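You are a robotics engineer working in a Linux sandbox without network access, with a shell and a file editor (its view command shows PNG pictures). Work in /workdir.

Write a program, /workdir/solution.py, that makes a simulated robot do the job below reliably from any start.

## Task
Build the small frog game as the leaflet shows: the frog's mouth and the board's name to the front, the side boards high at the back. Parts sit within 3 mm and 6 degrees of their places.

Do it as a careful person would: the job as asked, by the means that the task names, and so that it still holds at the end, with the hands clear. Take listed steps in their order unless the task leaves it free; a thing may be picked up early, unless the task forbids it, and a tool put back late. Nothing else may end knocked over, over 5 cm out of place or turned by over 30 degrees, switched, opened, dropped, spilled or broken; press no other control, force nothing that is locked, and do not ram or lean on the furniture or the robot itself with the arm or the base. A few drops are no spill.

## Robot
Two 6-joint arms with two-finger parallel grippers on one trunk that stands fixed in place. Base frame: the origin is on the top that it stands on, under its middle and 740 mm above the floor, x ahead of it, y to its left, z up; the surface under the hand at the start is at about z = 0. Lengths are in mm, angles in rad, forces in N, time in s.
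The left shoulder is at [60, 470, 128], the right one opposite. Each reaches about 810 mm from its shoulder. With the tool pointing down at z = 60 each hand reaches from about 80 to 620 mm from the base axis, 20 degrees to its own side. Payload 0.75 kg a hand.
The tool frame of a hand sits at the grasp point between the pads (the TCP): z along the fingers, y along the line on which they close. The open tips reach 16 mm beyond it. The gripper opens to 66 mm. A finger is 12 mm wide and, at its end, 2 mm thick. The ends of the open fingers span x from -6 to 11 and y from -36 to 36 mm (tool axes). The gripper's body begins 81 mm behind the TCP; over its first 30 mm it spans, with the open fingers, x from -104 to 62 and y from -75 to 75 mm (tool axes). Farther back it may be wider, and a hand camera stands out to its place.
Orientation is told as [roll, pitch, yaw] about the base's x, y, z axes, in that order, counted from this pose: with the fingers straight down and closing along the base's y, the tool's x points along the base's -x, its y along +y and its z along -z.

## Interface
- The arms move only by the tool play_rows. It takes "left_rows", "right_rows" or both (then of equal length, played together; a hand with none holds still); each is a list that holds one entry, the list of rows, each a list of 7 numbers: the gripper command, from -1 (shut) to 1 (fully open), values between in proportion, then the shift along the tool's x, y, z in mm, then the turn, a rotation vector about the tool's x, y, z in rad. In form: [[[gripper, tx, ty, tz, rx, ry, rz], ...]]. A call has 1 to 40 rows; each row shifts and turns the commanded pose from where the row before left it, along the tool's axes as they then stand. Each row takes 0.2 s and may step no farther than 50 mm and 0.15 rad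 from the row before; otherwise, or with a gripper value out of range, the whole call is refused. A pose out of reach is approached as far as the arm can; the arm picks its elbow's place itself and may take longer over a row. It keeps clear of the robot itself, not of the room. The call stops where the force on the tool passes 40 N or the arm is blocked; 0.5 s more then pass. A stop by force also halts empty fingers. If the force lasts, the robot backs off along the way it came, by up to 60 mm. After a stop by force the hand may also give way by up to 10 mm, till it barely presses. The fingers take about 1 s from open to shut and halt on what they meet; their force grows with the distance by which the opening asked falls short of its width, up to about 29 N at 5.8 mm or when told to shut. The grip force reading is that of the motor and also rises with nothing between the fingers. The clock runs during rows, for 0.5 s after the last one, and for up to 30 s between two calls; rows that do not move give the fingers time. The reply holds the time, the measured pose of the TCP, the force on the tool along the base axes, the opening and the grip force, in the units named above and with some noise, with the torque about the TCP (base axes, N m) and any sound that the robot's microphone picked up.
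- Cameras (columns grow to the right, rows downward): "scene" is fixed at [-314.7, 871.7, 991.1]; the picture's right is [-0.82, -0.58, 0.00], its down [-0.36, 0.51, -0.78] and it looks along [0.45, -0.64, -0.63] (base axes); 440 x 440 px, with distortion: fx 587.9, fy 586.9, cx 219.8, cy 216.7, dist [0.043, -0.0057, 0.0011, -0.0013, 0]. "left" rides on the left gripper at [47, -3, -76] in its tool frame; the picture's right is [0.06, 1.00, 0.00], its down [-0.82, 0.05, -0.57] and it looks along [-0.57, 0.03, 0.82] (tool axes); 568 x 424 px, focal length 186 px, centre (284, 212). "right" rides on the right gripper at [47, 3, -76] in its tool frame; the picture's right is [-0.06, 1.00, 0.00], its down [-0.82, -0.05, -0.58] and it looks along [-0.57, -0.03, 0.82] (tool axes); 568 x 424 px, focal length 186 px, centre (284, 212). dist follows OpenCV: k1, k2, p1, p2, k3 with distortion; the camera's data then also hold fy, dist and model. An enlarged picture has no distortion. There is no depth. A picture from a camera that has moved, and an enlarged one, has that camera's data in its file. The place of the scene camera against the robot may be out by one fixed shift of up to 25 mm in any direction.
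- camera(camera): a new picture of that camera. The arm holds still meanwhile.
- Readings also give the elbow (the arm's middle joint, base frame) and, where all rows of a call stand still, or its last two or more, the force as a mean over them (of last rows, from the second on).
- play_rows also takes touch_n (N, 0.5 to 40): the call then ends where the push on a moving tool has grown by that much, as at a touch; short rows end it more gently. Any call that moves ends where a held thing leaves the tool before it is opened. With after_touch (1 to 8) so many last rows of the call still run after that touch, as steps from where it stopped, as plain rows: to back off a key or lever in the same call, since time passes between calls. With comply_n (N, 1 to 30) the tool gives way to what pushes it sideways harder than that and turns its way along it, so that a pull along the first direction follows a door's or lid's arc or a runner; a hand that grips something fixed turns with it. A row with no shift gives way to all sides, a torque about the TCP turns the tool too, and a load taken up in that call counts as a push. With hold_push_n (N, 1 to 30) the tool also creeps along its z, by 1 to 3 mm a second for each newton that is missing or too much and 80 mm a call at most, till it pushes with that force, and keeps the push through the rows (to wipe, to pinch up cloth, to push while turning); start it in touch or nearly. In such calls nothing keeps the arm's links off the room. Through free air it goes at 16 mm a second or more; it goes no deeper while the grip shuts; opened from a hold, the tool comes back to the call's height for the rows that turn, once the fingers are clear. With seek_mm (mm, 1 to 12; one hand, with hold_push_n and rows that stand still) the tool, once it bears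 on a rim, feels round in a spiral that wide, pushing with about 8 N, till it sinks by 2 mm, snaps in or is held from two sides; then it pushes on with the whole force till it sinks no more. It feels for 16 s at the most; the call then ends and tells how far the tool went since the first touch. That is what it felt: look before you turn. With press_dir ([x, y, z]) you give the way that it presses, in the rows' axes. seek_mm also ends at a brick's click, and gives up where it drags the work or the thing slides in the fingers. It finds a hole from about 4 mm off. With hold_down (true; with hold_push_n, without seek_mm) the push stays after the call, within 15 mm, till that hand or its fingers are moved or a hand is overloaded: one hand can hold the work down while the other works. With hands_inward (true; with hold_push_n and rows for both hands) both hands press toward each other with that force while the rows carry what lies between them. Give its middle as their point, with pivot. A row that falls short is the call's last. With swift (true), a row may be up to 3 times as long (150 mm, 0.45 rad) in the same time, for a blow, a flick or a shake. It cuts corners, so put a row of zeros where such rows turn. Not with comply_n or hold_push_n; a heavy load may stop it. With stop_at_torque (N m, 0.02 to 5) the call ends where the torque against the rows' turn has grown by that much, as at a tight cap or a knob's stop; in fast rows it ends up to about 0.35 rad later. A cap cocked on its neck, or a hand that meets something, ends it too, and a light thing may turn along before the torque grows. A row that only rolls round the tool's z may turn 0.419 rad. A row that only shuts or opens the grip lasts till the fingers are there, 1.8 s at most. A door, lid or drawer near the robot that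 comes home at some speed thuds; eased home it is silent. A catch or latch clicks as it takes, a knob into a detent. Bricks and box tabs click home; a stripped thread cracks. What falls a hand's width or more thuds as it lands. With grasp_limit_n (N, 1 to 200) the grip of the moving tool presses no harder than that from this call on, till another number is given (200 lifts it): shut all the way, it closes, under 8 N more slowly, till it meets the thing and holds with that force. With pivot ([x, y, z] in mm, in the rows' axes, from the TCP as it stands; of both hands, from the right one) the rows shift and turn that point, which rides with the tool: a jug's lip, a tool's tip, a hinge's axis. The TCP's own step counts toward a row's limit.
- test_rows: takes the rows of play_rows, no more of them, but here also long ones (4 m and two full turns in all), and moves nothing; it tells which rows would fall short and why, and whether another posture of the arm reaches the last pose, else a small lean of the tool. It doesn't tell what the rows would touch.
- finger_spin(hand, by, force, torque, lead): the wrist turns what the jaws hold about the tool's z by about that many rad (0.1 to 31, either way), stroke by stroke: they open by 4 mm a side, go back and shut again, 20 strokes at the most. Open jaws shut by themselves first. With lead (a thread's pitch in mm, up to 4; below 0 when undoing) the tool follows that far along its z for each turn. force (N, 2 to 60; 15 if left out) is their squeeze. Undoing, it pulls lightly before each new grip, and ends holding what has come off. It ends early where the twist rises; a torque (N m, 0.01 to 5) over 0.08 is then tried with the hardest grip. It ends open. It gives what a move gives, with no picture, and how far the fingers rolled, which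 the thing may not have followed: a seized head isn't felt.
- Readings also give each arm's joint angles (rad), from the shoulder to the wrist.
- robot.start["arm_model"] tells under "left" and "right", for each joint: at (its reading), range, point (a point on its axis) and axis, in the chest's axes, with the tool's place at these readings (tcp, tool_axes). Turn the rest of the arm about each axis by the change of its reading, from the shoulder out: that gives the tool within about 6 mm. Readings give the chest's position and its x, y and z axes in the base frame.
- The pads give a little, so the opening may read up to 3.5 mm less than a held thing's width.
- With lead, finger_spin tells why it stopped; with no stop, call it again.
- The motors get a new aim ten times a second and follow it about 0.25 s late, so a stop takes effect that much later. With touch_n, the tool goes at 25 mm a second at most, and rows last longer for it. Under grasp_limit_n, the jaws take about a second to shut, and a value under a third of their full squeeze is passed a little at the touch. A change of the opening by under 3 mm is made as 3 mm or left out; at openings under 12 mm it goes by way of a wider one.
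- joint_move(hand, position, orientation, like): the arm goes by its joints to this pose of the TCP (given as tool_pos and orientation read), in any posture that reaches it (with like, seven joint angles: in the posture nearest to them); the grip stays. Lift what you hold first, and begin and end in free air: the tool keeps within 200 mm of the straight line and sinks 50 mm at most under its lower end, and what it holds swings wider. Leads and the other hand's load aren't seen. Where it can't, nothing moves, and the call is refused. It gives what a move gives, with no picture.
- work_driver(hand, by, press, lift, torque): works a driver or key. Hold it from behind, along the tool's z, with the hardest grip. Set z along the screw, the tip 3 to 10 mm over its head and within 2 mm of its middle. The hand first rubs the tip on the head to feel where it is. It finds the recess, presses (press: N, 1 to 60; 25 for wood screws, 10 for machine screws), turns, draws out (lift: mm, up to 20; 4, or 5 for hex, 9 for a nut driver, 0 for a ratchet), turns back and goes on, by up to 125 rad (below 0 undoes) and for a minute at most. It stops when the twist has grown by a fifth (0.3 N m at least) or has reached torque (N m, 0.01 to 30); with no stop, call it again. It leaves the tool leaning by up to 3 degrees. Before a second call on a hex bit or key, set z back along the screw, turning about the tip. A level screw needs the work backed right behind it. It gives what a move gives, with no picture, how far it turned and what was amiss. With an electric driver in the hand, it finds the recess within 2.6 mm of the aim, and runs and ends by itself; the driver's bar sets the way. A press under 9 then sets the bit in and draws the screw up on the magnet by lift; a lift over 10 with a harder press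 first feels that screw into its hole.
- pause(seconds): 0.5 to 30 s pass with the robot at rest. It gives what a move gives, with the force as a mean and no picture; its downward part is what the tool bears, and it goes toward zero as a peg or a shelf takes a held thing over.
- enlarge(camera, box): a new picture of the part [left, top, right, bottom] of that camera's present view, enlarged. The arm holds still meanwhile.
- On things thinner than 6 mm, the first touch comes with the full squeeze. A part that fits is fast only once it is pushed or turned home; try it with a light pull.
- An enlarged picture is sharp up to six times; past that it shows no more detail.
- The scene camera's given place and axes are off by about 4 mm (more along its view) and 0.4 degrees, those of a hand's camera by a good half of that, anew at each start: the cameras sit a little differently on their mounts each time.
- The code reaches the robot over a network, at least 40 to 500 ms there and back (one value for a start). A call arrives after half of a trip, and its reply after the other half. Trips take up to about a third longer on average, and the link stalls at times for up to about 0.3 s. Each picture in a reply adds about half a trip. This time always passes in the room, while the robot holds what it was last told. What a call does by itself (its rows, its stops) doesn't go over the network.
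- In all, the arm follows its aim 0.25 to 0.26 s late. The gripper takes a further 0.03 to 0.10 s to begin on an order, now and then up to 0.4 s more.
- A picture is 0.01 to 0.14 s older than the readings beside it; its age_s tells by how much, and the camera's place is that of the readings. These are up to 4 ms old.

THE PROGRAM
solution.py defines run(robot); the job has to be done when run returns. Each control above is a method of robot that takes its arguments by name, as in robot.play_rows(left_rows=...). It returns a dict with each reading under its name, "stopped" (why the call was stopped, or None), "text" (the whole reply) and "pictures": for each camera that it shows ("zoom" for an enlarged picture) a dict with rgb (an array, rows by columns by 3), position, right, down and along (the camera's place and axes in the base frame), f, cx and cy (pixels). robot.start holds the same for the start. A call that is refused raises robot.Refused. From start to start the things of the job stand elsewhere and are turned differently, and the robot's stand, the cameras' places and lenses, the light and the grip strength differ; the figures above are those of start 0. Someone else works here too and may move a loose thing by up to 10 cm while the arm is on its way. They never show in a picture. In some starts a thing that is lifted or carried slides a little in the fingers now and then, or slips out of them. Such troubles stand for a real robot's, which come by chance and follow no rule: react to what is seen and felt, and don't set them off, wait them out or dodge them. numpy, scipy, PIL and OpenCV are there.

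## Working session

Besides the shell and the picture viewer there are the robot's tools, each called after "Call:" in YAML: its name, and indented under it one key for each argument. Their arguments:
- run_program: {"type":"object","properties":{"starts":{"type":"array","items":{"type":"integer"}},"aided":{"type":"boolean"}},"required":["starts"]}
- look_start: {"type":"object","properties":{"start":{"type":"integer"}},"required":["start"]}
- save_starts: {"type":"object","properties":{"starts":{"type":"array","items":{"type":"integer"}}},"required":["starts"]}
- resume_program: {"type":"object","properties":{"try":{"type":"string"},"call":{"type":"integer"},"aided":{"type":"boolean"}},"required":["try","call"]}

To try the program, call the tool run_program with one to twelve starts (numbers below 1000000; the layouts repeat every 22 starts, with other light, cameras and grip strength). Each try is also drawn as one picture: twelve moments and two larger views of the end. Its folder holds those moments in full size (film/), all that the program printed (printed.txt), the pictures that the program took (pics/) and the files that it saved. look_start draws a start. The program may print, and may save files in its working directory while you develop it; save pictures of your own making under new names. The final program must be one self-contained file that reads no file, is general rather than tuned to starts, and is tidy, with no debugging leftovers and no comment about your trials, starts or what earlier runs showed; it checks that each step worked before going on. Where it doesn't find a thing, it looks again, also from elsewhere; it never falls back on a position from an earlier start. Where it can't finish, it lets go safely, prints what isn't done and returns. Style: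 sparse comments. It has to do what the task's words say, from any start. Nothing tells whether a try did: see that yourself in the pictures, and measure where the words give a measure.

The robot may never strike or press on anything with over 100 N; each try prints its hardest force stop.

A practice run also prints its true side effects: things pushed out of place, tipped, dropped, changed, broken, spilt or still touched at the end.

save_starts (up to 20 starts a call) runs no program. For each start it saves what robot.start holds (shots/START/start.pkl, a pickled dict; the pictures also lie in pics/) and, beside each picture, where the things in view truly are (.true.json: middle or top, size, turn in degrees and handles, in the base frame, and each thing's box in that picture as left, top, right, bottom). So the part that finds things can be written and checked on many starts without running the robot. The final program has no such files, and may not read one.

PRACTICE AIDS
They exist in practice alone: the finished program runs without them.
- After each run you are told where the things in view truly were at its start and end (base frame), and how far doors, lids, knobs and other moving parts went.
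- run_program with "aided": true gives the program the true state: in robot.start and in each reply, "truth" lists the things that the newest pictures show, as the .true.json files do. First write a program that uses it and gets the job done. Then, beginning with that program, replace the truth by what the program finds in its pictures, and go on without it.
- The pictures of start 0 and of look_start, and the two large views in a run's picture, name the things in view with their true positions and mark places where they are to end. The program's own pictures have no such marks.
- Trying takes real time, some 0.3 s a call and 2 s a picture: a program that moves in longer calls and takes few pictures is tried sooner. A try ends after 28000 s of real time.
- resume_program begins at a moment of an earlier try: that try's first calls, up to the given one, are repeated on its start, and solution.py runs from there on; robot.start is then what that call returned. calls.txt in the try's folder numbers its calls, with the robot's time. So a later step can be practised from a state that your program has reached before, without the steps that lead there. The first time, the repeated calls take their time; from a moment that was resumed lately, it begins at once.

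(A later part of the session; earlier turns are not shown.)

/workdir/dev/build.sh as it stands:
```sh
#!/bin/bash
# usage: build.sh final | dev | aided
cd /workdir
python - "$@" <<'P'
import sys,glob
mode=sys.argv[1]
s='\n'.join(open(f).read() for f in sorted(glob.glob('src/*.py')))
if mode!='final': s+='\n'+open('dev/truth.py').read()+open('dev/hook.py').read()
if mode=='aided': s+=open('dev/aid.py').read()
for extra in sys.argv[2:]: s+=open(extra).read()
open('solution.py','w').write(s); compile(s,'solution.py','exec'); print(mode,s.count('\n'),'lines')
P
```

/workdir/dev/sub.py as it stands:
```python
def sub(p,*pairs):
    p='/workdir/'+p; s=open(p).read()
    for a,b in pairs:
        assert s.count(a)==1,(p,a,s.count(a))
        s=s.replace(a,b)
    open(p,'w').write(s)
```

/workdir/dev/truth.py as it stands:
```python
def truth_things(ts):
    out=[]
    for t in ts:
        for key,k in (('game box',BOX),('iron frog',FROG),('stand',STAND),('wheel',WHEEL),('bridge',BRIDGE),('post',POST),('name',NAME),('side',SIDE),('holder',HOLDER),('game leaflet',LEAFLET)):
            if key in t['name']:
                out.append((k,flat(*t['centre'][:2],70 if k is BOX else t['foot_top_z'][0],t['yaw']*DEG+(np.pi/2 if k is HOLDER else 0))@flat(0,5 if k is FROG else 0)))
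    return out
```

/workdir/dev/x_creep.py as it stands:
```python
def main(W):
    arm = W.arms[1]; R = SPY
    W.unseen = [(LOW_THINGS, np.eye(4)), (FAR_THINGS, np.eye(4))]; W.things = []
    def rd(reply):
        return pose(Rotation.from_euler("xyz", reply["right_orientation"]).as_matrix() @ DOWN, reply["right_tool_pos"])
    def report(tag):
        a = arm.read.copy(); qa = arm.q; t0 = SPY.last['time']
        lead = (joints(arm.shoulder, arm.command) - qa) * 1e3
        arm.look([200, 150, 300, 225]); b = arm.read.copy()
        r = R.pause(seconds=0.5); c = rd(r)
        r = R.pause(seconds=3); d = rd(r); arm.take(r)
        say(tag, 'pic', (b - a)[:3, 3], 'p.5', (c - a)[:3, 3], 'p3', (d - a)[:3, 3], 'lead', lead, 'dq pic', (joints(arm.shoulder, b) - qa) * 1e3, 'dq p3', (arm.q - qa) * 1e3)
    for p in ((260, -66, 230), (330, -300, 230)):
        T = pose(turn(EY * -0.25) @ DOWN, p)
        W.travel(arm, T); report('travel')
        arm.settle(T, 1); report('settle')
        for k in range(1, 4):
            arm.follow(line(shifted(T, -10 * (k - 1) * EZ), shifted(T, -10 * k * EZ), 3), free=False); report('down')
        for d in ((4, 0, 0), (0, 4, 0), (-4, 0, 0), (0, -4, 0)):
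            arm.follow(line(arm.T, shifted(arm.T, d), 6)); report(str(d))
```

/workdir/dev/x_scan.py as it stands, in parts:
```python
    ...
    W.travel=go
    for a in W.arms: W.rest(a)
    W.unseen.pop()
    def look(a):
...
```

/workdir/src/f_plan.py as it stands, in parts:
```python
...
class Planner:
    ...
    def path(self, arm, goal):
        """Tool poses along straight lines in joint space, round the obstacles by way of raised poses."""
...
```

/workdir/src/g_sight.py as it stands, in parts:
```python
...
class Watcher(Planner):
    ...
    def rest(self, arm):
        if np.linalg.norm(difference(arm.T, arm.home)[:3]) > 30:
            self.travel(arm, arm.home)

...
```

```bash
cd /workdir && python - <<'E'
import sys; sys.path.insert(0,'dev')
from sub import sub
sub('dev/x_creep.py',("    def rd(reply):","    for a in W.arms: W.rest(a)\n    def rd(reply):"),("(260, -66, 230), (330, -300, 230)","(260, -66, 230), (400, -250, 230)"))
E
dev/build.sh dev dev/x_creep.py
```

```text
dev 1950 lines
```

Call:
run_program:
  starts: [0]
  aided: true

```text
start 0: the program ran to its end; ended at 116 s after 74 calls; force stops 0; side effects: none; picture: runs/029_start0/film.png
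truly, at the start (base frame, mm): frog game box middle [247.0, 73.0, 44.0], turned -83.0 degrees; grooved corner post middle [391.0, -274.0, 35.0], turned 93.0 degrees; grooved corner post middle [294.0, -349.0, 35.0], turned -101.0 degrees; grooved corner post middle [347.0, -326.0, 35.0], turned 46.0 degrees; grooved corner post middle [49.0, -306.0, 35.0], turned -89.0 degrees; green name board middle [311.0, 398.0, 60.0], turned 20.0 degrees; red side board middle [328.0, 353.0, 40.0], turned 20.0 degrees; red side board middle [344.0, 308.0, 40.0], turned 20.0 degrees; green iron frog middle [303.0, -185.0, 30.0], turned -58.0 degrees; black mill stand middle [467.0, -374.0, 22.0], turned 150.0 degrees; brass paddle wheel middle [477.0, -235.0, 15.0], turned -145.0 degrees; black iron bridge middle [170.0, -218.0, 19.0], turned 119.0 degrees; black iron bridge middle [165.0, -360.0, 19.0], turned 20.0 degrees; frog game leaflet middle [591.0, 104.0, 133.0], turned -85.0 degrees; wooden board holder middle [328.0, 353.0, 10.0], turned -70.0 degrees
truly, at the end (base frame, mm): frog game box middle [247.0, 73.0, 44.0], turned -83.0 degrees; grooved corner post middle [391.0, -274.0, 35.0], turned 93.0 degrees; grooved corner post middle [294.0, -349.0, 35.0], turned -101.0 degrees; grooved corner post middle [347.0, -326.0, 35.0], turned 46.0 degrees; grooved corner post middle [49.0, -306.0, 35.0], turned -89.0 degrees; green name board middle [311.0, 398.0, 60.0], turned 20.0 degrees; red side board middle [328.0, 353.0, 40.0], turned 20.0 degrees; red side board middle [344.0, 308.0, 40.0], turned 20.0 degrees; green iron frog middle [303.0, -185.0, 30.0], turned -58.0 degrees; black mill stand middle [467.0, -374.0, 22.0], turned 150.0 degrees; brass paddle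 wheel middle [477.0, -235.0, 15.0], turned -145.0 degrees; black iron bridge middle [170.0, -218.0, 19.0], turned 119.0 degrees; black iron bridge middle [165.0, -360.0, 19.0], turned 20.0 degrees; wooden board holder middle [328.0, 353.0, 10.0], turned -70.0 degrees; frog game leaflet middle [591.0, 104.0, 133.0], turned -85.0 degrees
calls 74 pics 18 real 63 cpu 2
```

```bash
cd /workdir && grep " pic " runs/029_start0/log.txt | sed -E 's/ +/ /g; s/\[ /[/g; s/ \]/]/g'
```

```text
[6] travel pic [-0. 0. -0.3] p.5 [0.5 0.5 0.1] p3 [0.5 1. 0.5] lead [0.9 -4.1 2.9 -5.1 -25.1 10.2] dq pic [-0.2 -0.1 1. 0.7 -1. -0.5] dq p3 [0.3 2.5 -5. -1.2 0.1 0.7]
[10] settle pic [-0. 0. -0.4] p.5 [0.2 0.1 0.5] p3 [0.5 0.1 1.6] lead [-8.5 -32.1 8.7 -3.7 -29.8 8.1] dq pic [-0.3 -0.8 2.4 0.9 -2.6 0.2] dq p3 [-0.9 -2.3 -1.7 -0.2 -1.2 0.1]
[14] down pic [-0.1 0.1 -0.] p.5 [-0.1 0. -0.1] p3 [-0.5 -0.2 0.] lead [2.7 -27.6 20.1 -1.2 -23.2 9.5] dq pic [-0. 0.7 -1. 0.8 1. -0.3] dq p3 [0.9 -1.3 1.9 -0.1 -0.3 1.]
[18] down pic [-0. -0.3 -0.3] p.5 [0.1 -0.1 -0.3] p3 [0.1 -0.5 -1.2] lead [-3.7 -6.4 20.6 -4.4 -20.6 15.6] dq pic [-0.8 -0.7 1.6 1.4 -0.4 -0.5] dq p3 [-0.4 1.2 2.1 -0.4 0.6 -0.6]
[22] down pic [0.2 -0. -0.2] p.5 [0. -0.1 0.] p3 [-0.2 -0.4 0.1] lead [-3.3 -32. 24.2 0.1 -26. 8.9] dq pic [-1.1 0.3 0.2 1.7 -0.6 -0.9] dq p3 [0.1 -1.6 2. -0. -0.3 0.2]
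[26] (4, 0, 0) pic [0.2 0. -0.4] p.5 [0.5 0.4 -0.4] p3 [0.7 0.6 -0.1] lead [-6.9 -5.6 1.4 -1.4 -18.6 3.3] dq pic [-1. 0.1 1.1 1.5 -1.7 -1.6] dq p3 [-1.8 1.8 -2.5 1.8 -1.3 -2.1]
[30] (0, 4, 0) pic [-0.2 -0.1 -0.1] p.5 [-0.1 0.3 0.1] p3 [0.1 0.8 0.5] lead [4.2 -9.2 5.8 -0.6 -25.5 10.3] dq pic [-0.4 -0.9 1.5 2. -1.2 -1.8] dq p3 [0.1 1.4 -3.8 0.7 0.4 -0.5]
[34] (-4, 0, 0) pic [-0.1 0.2 0.8] p.5 [0.1 0.7 2.1] p3 [-0.1 0.4 2.2] lead [3.3 -36.9 22. -2.4 -29.1 10.8] dq pic [-0.2 -2.5 1.1 1.3 -2.6 -1.3] dq p3 [0.2 -6.4 2.6 0.6 -6.7 -0.8]
[38] (0, -4, 0) pic [0.6 0. -0.4] p.5 [0.4 -0.1 -0.4] p3 [0.5 -0.6 -0.2] lead [-10.4 -34.2 24.6 -0.7 -28. 0.8] dq pic [-2. -0.8 2.4 1.9 -4.4 -1.8] dq p3 [-2. -3.2 5.3 1.1 -5.1 -0.6]
[42] travel pic [-0.5 0.2 0.] p.5 [-0.2 0. 0.] p3 [-0.6 -1.9 0.4] lead [-6.7 -32.8 33.3 -2.7 -33.7 -1.8] dq pic [-0.1 -1.6 1.8 2.4 -1.2 -1.4] dq p3 [-0.3 -10. 12.3 -5.7 -9.4 -2.7]
[46] settle pic [0.3 0.2 -0.3] p.5 [-0.1 0.1 -0.3] p3 [-0.3 0.3 -1.2] lead [1.1 -2.6 16.9 1.1 -20.3 0.3] dq pic [-0.8 0.6 0.3 1.5 -1.8 -1.4] dq p3 [0.3 0.7 2.8 1.5 -2.2 -1.4]
[50] down pic [-0.2 -0.1 -0.2] p.5 [0. -0.2 -0.3] p3 [-0.2 -0.6 -0.9] lead [-9.3 -5.4 19.7 0.6 -23.3 10.3] dq pic [-0.2 -1.2 2. 0.5 -1.8 0.1] dq p3 [-0.2 -0.1 2.9 -1.4 -0.5 2.5]
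[54] down pic [-0. -0.1 -0.4] p.5 [-0.1 -0.1 -0.4] p3 [-0.5 -0.1 -1.3] lead [-3.9 -9.2 25.4 -1.6 -28. 5.5] dq pic [-1. -0.1 1.4 1.8 -1.3 -1.8] dq p3 [0.8 0.7 3.2 -0.6 -0.9 1.6]
[58] down pic [-0.1 0. 0.] p.5 [0. -0.1 -0.3] p3 [-0.2 -0.5 -1.1] lead [-6.2 -2.1 17.5 -4.1 -21.3 8.9] dq pic [-0.1 -0.5 0.4 0.5 -0.4 -0.4] dq p3 [-0.5 0.7 2.5 -0.4 -0.5 0.1]
[62] (4, 0, 0) pic [0.2 0. -0.2] p.5 [0.2 0. 0.] p3 [0.5 0. 0.2] lead [-7.1 -3.3 5.7 -1. -21.7 1.2] dq pic [-0.8 1.2 -1.2 1.2 0.8 -0.7] dq p3 [-0.7 1.3 -2.3 -0. 1. 0.1]
[66] (0, 4, 0) pic [0.1 -0.2 0.1] p.5 [0.1 0.2 0.1] p3 [0.3 0.4 0.4] lead [6. -3. 1.5 -7.3 -20.6 11.3] dq pic [-0.8 -0.4 0.2 0.4 -0.3 0.5] dq p3 [1.3 0.7 -1.9 -2. 0.3 4.7]
[70] (-4, 0, 0) pic [-0.1 -0.3 0.] p.5 [-0.3 -0.1 0.3] p3 [-0.7 -0.4 0.1] lead [5.1 -26.6 23.7 -6.7 -23.3 8.5] dq pic [-1.2 -0.9 0.8 1.5 -0. -2.4] dq p3 [0.3 -2.6 2.9 -0.1 -0.2 0.3]
[74] (0, -4, 0) pic [-0.1 -0.3 -0.6] p.5 [0. -0.2 -0.1] p3 [-0.4 -0.6 -0.3] lead [-5. -24.3 19.6 0.1 -20.1 0.6] dq pic [-1.9 -0.1 1.7 2.9 -1. -3.3] dq p3 [-1.3 -1.1 2. 1.5 0.4 -1.6]
```

```bash
cd /workdir && ls && wc -l src/*.py
```

```text
dev
pics
runs
shots
solution.py
src
start0
   92 src/a_geometry.py
  107 src/b_shapes.py
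  152 src/c_models.py
  228 src/d_vision.py
  296 src/e_arm.py
  286 src/f_plan.py
  165 src/g_sight.py
  188 src/h_survey.py
  289 src/i_work.py
 1803 total
```

```bash
cd /workdir && cat src/a_geometry.py src/b_shapes.py src/c_models.py
```

```text
"""Builds the small frog game with two arms, guided by the hand cameras."""
import functools
import itertools
import re

import cv2
import numpy as np
from scipy.sparse.csgraph import dijkstra
from scipy.spatial import ConvexHull
from scipy.spatial.transform import Rotation

DEG = np.pi / 180
EX, EY, EZ = np.eye(3)
DOWN = np.diag([-1.0, 1.0, -1.0])


# ---------------------------------------------------------------- geometry

def turn(vector):
    return cv2.Rodrigues(np.array(vector, float))[0]


def turn_vector(R):
    return Rotation.from_matrix(R[:3, :3]).as_rotvec()


def pose(R=None, p=(0, 0, 0)):
    T = np.eye(4)
    if R is not None:
        T[:3, :3] = R
    T[:3, 3] = p
    return T


def flat(x, y, z=0.0, yaw=0.0):
    return pose(turn(EZ * yaw), (x, y, z))


def inverse(T):
    return pose(T[:3, :3].T, -T[:3, :3].T @ T[:3, 3])


def apply(T, points):
    return np.asarray(points, float) @ T[:3, :3].T + T[:3, 3]


def shifted(T, offset):
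    return pose(T[:3, :3], T[:3, 3] + offset)


def backed(T, distance):
    return shifted(T, -distance * T[:3, 2])


def step(v):
    return pose(turn(v[3:]), v[:3])


def difference(A, B):
    D = inverse(A) @ B
    return np.concatenate([D[:3, 3], turn_vector(D)])


def near(A, B, distance, angle):
    return np.linalg.norm(A[:3, 3] - B[:3, 3]) < distance and np.sum(A[:3, :3] * B[:3, :3]) > 1 + 2 * np.cos(angle)


def pivoted(T, R, point):
    return pose(R, point - R @ point) @ T


def adjoint(T):
    """Carries a small step in the frame T over to the frame that T is given in."""
    R = T[:3, :3]
    return np.block([[R, np.cross(T[:3, 3], R.T).T], [np.zeros((3, 3)), R]])


def spread(*sigma):
    return np.diag(np.square(sigma))


def unit(v):
    return v / np.maximum(np.linalg.norm(v, axis=-1, keepdims=True), 1e-9)


def yaw_of(T):
    return np.arctan2(T[1, 0] - T[0, 1], T[0, 0] + T[1, 1])


def lean_of(T):
    return np.arccos(np.clip(T[2, 2], -1, 1))


# ------------------------------------------------------------------ shapes

class Shape:
    """A body made of convex solids, with sample points on its edges and on the rims of its holes.
    A pale one shows only by its outline, and is lighter and less green than what is round it."""

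    def __init__(self, solids, holes=(), spacing=2.0, pale=False):
        self.solids, self.pale = [np.array(s, float) for s in solids], pale
        self.corners = np.vstack(self.solids)
        hulls = [ConvexHull(s) for s in self.solids]
        planes = [np.unique(np.round(h.equations, 5), axis=0) for h in hulls]
        self.planes = np.vstack(planes)
        self.first = np.cumsum([0] + [len(p) for p in planes[:-1]])
        rows = []
        for hull in hulls:
            for i, neighbours in enumerate(hull.neighbors):
                for k, j in enumerate(neighbours):
                    n1, n2 = hull.equations[[i, j], :3]
                    if i < j and n1 @ n2 < 0.9999:
                        a, b = hull.points[np.delete(hull.simplices[i], k)]
                        rows += self._along(a, b, n1, n2, spacing)
        rows = np.array(rows)
        P, n1, n2 = rows[:, :3], rows[:, 6:9], rows[:, 9:12]
        rows = list(rows[(self.distance(P + 0.3 * n1 - 0.05 * n2) > 0) & (self.distance(P + 0.3 * n2 - 0.05 * n1) > 0)])
        count = len(rows)
        for x, y, z, r, depth in holes:
            rim = ring(x, y, z, r, 24)
            for a, b in zip(rim, np.roll(rim, -1, axis=0)):
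                wall = unit([x, y, z] - (a + b) / 2)
                rows += self._along(a, b, wall, EZ, spacing / 2)
                rows += self._along(a - depth * EZ, b - depth * EZ, wall, -EZ, spacing / 2, depth, 2 * r)
        rows = np.array(rows)
        self.P, self.tangent, self.n1, self.n2 = (rows[:, k:k + 3] for k in (0, 3, 6, 9))
        self.depth, self.bore = rows[:, 12], rows[:, 13]
        self.sharp = (np.arange(len(rows)) < count) & (np.sum(self.n1 * self.n2, axis=1) < 0.75) & (not pale)
        self.middle = (self.corners.min(0) + self.corners.max(0)) / 2
        self.radius = np.linalg.norm(self.corners - self.middle, axis=1).max()
        self.skin = np.vstack([self.corners, self.P])

    @staticmethod
    def _along(a, b, n1, n2, spacing, depth=0, bore=1):
        n = max(1, round(np.linalg.norm((b - a) / spacing)))
        return [[*(a + (b - a) * (i + 0.5) / n), *unit(b - a), *n1, *n2, depth, bore] for i in range(n)]

    def distance(self, points):
        """A lower bound of the points' distance; negative inside."""
        d = points @ self.planes[:, :3].T + self.planes[:, 3]
        return np.maximum.reduceat(d, self.first, axis=1).min(axis=1)

    def hides(self, points, eye, margin=-0.15):
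        start = (points @ self.planes[:, :3].T + self.planes[:, 3] - margin).astype(np.float32)
        rate = (self.planes[:, :3] @ eye + self.planes[:, 3] - margin).astype(np.float32) - start
        t = -start / np.where(np.abs(rate) < 1e-6, 1e-6, rate)
        enter = np.maximum.reduceat(np.where(rate <= -1e-6, t, 0), self.first, axis=1)
        leave = np.minimum.reduceat(np.where(rate > -1e-6, t, 1), self.first, axis=1)
        return (np.maximum(enter, 0) < np.minimum(leave, 1)).any(axis=1)


class Room:
    """The table and a set of obstacles, each a shape with its pose."""

    def __init__(self, items):
        self.items = [(shape, inverse(T), apply(T, shape.skin)) for shape, T in items]
        self.low = np.array([skin.min(0) for _, _, skin in self.items])
        self.high = np.array([skin.max(0) for _, _, skin in self.items])

    def distance(self, points):
        return np.min([shape.distance(apply(into, points)) for shape, into, _ in self.items], axis=0)

    def clearance(self, shape, T, least=30.0, table=True):
        points, back = apply(T, shape.skin), inverse(T)
        low, high = points.min(0), points.max(0)
        least = min(least, low[2]) if table else least
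        near = max(least, 0)
        for i in np.flatnonzero(((self.low < high + near) & (self.high > low - near)).all(axis=1)):
            other, into, skin = self.items[i]
            least = min(least, other.distance(apply(into, points)).min(), shape.distance(apply(back, skin)).min())
        return least


def block(xs, ys, zs):
    return np.array(list(itertools.product(xs, ys, zs)), float)


def ring(x, y, z, r, n=16):
    a = np.arange(n) * 2 * np.pi / n
    return np.stack([x + r * np.cos(a), y + r * np.sin(a), np.full(n, z)], axis=1)


def drum(x, y, zs, r, n=8):
    return np.vstack([ring(x, y, z, r, n) for z in zs])


def slab(outline, half):
    """An outline in x and z, drawn out along y."""
    return np.array([(x, y, z) for x, z in outline for y in (-half, half)], float)


def egg(centre, radii, pitch=0.0):
    ball = np.vstack([ring(0, 0, np.sin(a), np.cos(a), 16) for a in np.linspace(-1.2, 1.2, 7)] + [EZ, -EZ])
    return apply(pose(turn(EX * pitch), centre), ball * radii)


def around(solids, count):
    return [apply(flat(0, 0, 0, 2 * np.pi * k / count), s) for k in range(count) for s in solids]


# ------------------------------------------------------------------- parts
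# Each part's origin is the middle of its underside; the box's is the middle of its top, its front toward -y.

BOX_TOP = 70.0
HOLES = [(s * 92, y) for s in (1, -1) for y in (75, 15, -60)] + [(0, 80), (0, -65)]
CORNERS = [(sx * 143, sy * 118) for sy in (1, -1) for sx in (1, -1)]
PINS = [(s * x, y) for s in (1, -1) for x, y in ((31, 12), (39, -65), (66, -60), (118, -60))]
FINGER_MIDDLE = 2.5
# A tint weighs a pixel's lightness, redness and yellowness; the two figures are where it begins and is full.
GREEN, RED = ((0, -1, 0), 0.13, 0.3), ((0, 1, 0), 0.28, 0.48)
YELLOW, BLACK = ((0, 0.5, 1), 0.15, 0.4), ((-1, 0, -1), 0.3, 0.7)


class Grasp:
    """The tool's pose T in a part's frame, the part's width there and the opening to come with."""

    def __init__(self, T, width, opening, cost=0.0, firm=True):
        self.T, self.width, self.opening, self.cost, self.firm = T, width, opening, cost, firm


def pinch(place, width, opening, cost=0.0, tip=0.0, firm=True):
    """The grasps that close along the y of place, with the point of the pads that is tip mm past the TCP on it.
    One that isn't firm will only do for moving a part to where it can be taken better."""
    return [Grasp(place @ flat(0, 0, 0, flip) @ pose(turn(EY * tilt) @ DOWN) @ flat(-FINGER_MIDDLE, 0, -tip),
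                  width, opening, cost + (tilt / (30 * DEG)) ** 2, firm) for flip in (0, np.pi) for tilt in TILTS]


class Kind:
    """shape is fitted to pictures, bulk is kept clear of; depth is how far above its seat the part engages,
    play is the axis about which the seat lets it turn, and twists are the grasps to turn it with."""

    def __init__(self, name, shape, bulk=None, tint=None, turns=1, depth=0.0, holds=(), play=np.zeros(3), twists=()):
        self.name, self.shape, self.tint, self.turns, self.depth, self.play = name, shape, tint, turns, depth, play
        self.rests = [np.eye(4)]
        self.bulk = Shape(shape.solids if bulk is None else bulk, spacing=9)
        self.ends = np.array([(x, 0, 0) for x in (shape.corners[:, 0].min(), shape.corners[:, 0].max())])
        palm = Room([(PALM, np.eye(4))])
        self.grasps = [g for hold in holds for g in hold if palm.clearance(self.bulk, inverse(g.T), table=False) > 6]
        self.twists = twists or self.grasps


TILTS = np.array([0, 15, -15, 28, -28, 40, -40]) * DEG
PALM_SOLIDS = [block((-34, 34), (-75, 75), (-77, -112)), block((-34, 34), (-34, 34), (-112, -230)),
               block((-114, -34), (-28, 28), (-96, -146)), block((34, 64), (-12, 12), (-80, -95))]
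PALM = Shape(PALM_SOLIDS, spacing=14)
LINK = Shape([block((-32, 32), (-32, 32), (-25, 310))], spacing=25)
FOOT = Shape([drum(0, 0, (0, 22), 102), drum(0, 0, (22, 80), 70), drum(0, 0, (80, 175), 55)], spacing=20)
KEEP_OUT = Shape([drum(0, 0, (0, 84), 114, 24)], spacing=12)
POLE = Shape([drum(0, 0, (0, 38), 52), drum(0, 0, (38, 80), 37),
              np.vstack([ring(0, 0, 70, 21, 8), ring(-175, 0, 570, 21, 8)])], spacing=20)
BEYOND = Shape([block((150, 1200), (580, 1200), (0, 900))], spacing=2000)


@functools.cache
def hand(width, camera=True):
    finger = np.vstack([block((-4, 10), (0, 2.5), (16,)), block((-29, 27), (2, 25), (-60, -77))])
    knuckle = np.vstack([block((0, 22), (2, 20), (-40,)), block((0, 33), (2, 25), (-52, -70))])
    return Shape([(s + (0, width / 2, 0)) * (1, side, 1) for s in (finger, knuckle) for side in (1, -1)]
                 + PALM_SOLIDS[:3 + camera], spacing=12)


def make_box():
    tenon = np.vstack([block((-4.8, 4.8), (-4.8, 4.8), (0, 16)), block((-3.8, 3.8), (-3.8, 3.8), (18,))])
    tenons = [tenon + (x, y, 0) for x, y in CORNERS]
    top = Shape([block((-160.1, 160.1), (-135.1, 135.1), (-10, 0))] + tenons,
                [(x, y, 0, 16.7, 10) for x, y in HOLES], spacing=5, pale=True)
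    pins = [drum(x, y, (0, 8), 3, 4) for x, y in PINS]
    return Kind("box", top, [block((-160, 160), (-135, 135), (-BOX_TOP, 0))] + tenons + pins)


def make_frog():
    plate = block((-39, 39), (-24, 24), (0, 5.8))
    tongue = drum(0, 0, (34, 34.2), 1, 20) * (15.5, 13.9, 1) + (0, -16.8, 0)
    solids = [plate, egg((0, 2, 23.7), (20.1, 25.2, 17.2), -0.49), tongue,
              egg((0, -17.9, 30), (18.4, 16, 5)), egg((0, -8.8, 47), (19.1, 18.8, 6.4), -0.73)]
    for s in (1, -1):
        solids += [egg((s * 11, -6.8, 55.1), (5, 5, 5)), egg((s * 18.1, 10.8, 14.6), (6.5, 13.9, 10.3), -0.32)]
    body = np.vstack([block((-24, 24), (-22, 26), (6, 24)), block((-19, 19), (-34,), (30,)),
                      block((-17, 17), (-25, 0), (61,))])
    return Kind("frog", Shape(solids, [(s * 31, 0, 5.8, 3.6, 5.8) for s in (1, -1)]), [plate, body], GREEN,
                depth=11.5, holds=[pinch(flat(0, -11, 17, np.pi / 2), 38, 66, tip=12)])


def make_stand():
    plate = block((-46, 46), (-23, 23), (0, 5.8))
    upright = [block((25.1, 30.9), (-10.9, 10.9), (5, 29.4))]
    for s in (1, -1):
        upright.append(np.vstack([block((25.1, 30.9), (s * 3.75, s * 10.9), (29.4, 38.2)),
                                  block((25.1, 30.9), (s * 7, s * 10.9), (42.7,))]))
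    holes = [(0, 0, 5.8, 17.1, 5.8), (39, 0, 5.8, 3.6, 5.8), (-39, 0, 5.8, 3.6, 5.8)]
    holds = [pinch(flat(x, 0, z, np.pi / 2), 6, 30, cost) for x in (28, -28) for z, cost in ((28, 0), (36, 2))]
    holds += [pinch(flat(x, 0, 24), 22, 46, 4, tip=9, firm=False) for x in (28, -28)]
    return Kind("mill stand", Shape([plate] + around(upright, 2), holes),
                [plate] + around([block((25, 31), (-11, 11), (5, 43))], 2), BLACK, turns=2, depth=11.5, holds=holds)


def make_wheel():
    axle = drum(0, 0, (-35.7, 35.7), 2.9, 14)[:, [2, 0, 1]] + (0, 0, 15)
    paddles = block((-22.9, 22.9), (-19.9, 19.9), (-1.1, 1.1))
    shape = Shape([axle] + [apply(pose(turn(EX * s * np.pi / 4), (0, 0, 15)), paddles) for s in (1, -1)])
    holds = [pinch(flat(0, 0, 22), 30, 52)]
    holds += [pinch(pose(turn(EX * a), (0, 0, 15)) @ flat(0, 0, 13), 2.2, 22, 4, tip=9, firm=False) for a in (0.785, -0.785)]
    return Kind("paddle wheel", shape, [block((-23, 23), (-15, 15), (0, 30)), block((-36, 36), (-3, 3), (12, 18))],
                YELLOW, turns=2, depth=25, holds=holds, play=EX, twists=pinch(flat(0, 0, 11), 30, 44))


def make_bridge():
    a = np.linspace(0, np.pi, 13)
    arch = [slab([(r * np.cos(t), 18 + r * np.sin(t)) for t in a[i:i + 2] for r in (17.6, 20.5)], 9) for i in range(12)]
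    leg = [block((17.6, 20.5), (-9, 9), (0, 18)), block((17.6, 33), (-9, 9), (0, 5.8))]
    shape = Shape(arch + around(leg, 2), [(s * 26, 0, 5.8, 3.6, 5.8) for s in (1, -1)])
    hoop = slab([(s * x, z) for s in (1, -1) for x, z in ((20.5, 0), (20.5, 27), (9, 38.5))], 9)
    holds = [pinch(flat(0, 0, 28), 18, 42), pinch(flat(0, 0, 36), 18, 42, 2),
             pinch(flat(0, 0, 18, np.pi / 2), 41, 56, 4, tip=11, firm=False)]
    holds += [pinch(flat(x, 0, 23), 18, 32, 4, tip=9, firm=False) for x in (18, -18)]
    return Kind("bridge", shape, [block((-33, 33), (-9, 9), (0, 6)), hoop], BLACK, turns=2, depth=11.5, holds=holds)


def make_post():
    pillar = np.vstack([block((3.7, 13), (3.7, 13), (0, 66)), block((5.7, 13), (5.7, 13), (70,))])
    core = np.vstack([block((-8, 8), (-8, 8), (0, 66)), block((-6, 6), (-6, 6), (70,))])
    holds = [pinch(flat(0, 0, 0, a) @ flat(x, 0, z), 26, 50, cost) for a in (0, np.pi / 2)
             for x, z, cost in ((0, 44, 0), (0, 56, 1.5), (15, 70, 25), (-15, 70, 25))]
    return Kind("post", Shape(around([pillar], 4) + [core]), [block((-13, 13), (-13, 13), (0, 70))], YELLOW,
                turns=4, depth=18, holds=holds, play=EZ)


def make_board(name, tint, top, balance, coarse=1):
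    xs, zs = np.transpose(top)
    foot = [(xs[0], 0), (xs[-1], 0)]
    holds = [pinch(flat(balance + d, 0, np.interp(balance + d, xs, zs) - deep), 6, 30, (d / 45) ** 2 + cost)
             for d in (0, 30, -30, 55, -55, 80, -80) for deep, cost in ((23, 0), (12, 2))]
    kind = Kind(name, Shape([slab(foot + top, 2.9)], spacing=np.array([4, 4, 1.6])), [slab(foot + top[::coarse], 3)], tint,
                depth=70, holds=holds)
    kind.rests += [pose(turn(EX * lean)) for lean in (0.16, -0.16)]
    return kind


BOX, FROG, STAND, WHEEL, BRIDGE, POST = make_box(), make_frog(), make_stand(), make_wheel(), make_bridge(), make_post()
NAME = make_board("name board", GREEN, [(134 * u, 108 - 41.5 * u * u) for u in np.linspace(-1, 1, 25)], 0, coarse=4)
SIDE = make_board("side board", RED, [(-109, 35.5), (80, 67.7), (109, 67.7)], 12)
BOARDS = (NAME, SIDE)
MARKS = Shape([drum(x, y, (-1, 0), 20) for x, y in HOLES] + [drum(x, y, (0, 20), 9) for x, y in CORNERS], spacing=40)
HOLDER = Kind("board holder", Shape([block((-60, 60), (-62, 62), (0, 20))], spacing=4))
LEAFLET = Kind("leaflet", Shape([np.array([(x, y, z) for x in (-210, 210)
                                           for y, z in ((-96, 0), (38, 265), (96, 0))])], spacing=12))

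# The leaflet's steps, each with its seats in the box's frame.
STEPS = [(FROG, [flat(0, 12)]), (STAND, [flat(0, -65)]), (WHEEL, [flat(0, -65, 17.3)]),
         (BRIDGE, [flat(x, -60) for x in (92, -92)]), (POST, [flat(x, y) for x, y in CORNERS]),
         (NAME, [flat(0, 118)]), (SIDE, [flat(x, 0, 0, np.pi / 2) for x in (143, -143)])]
```

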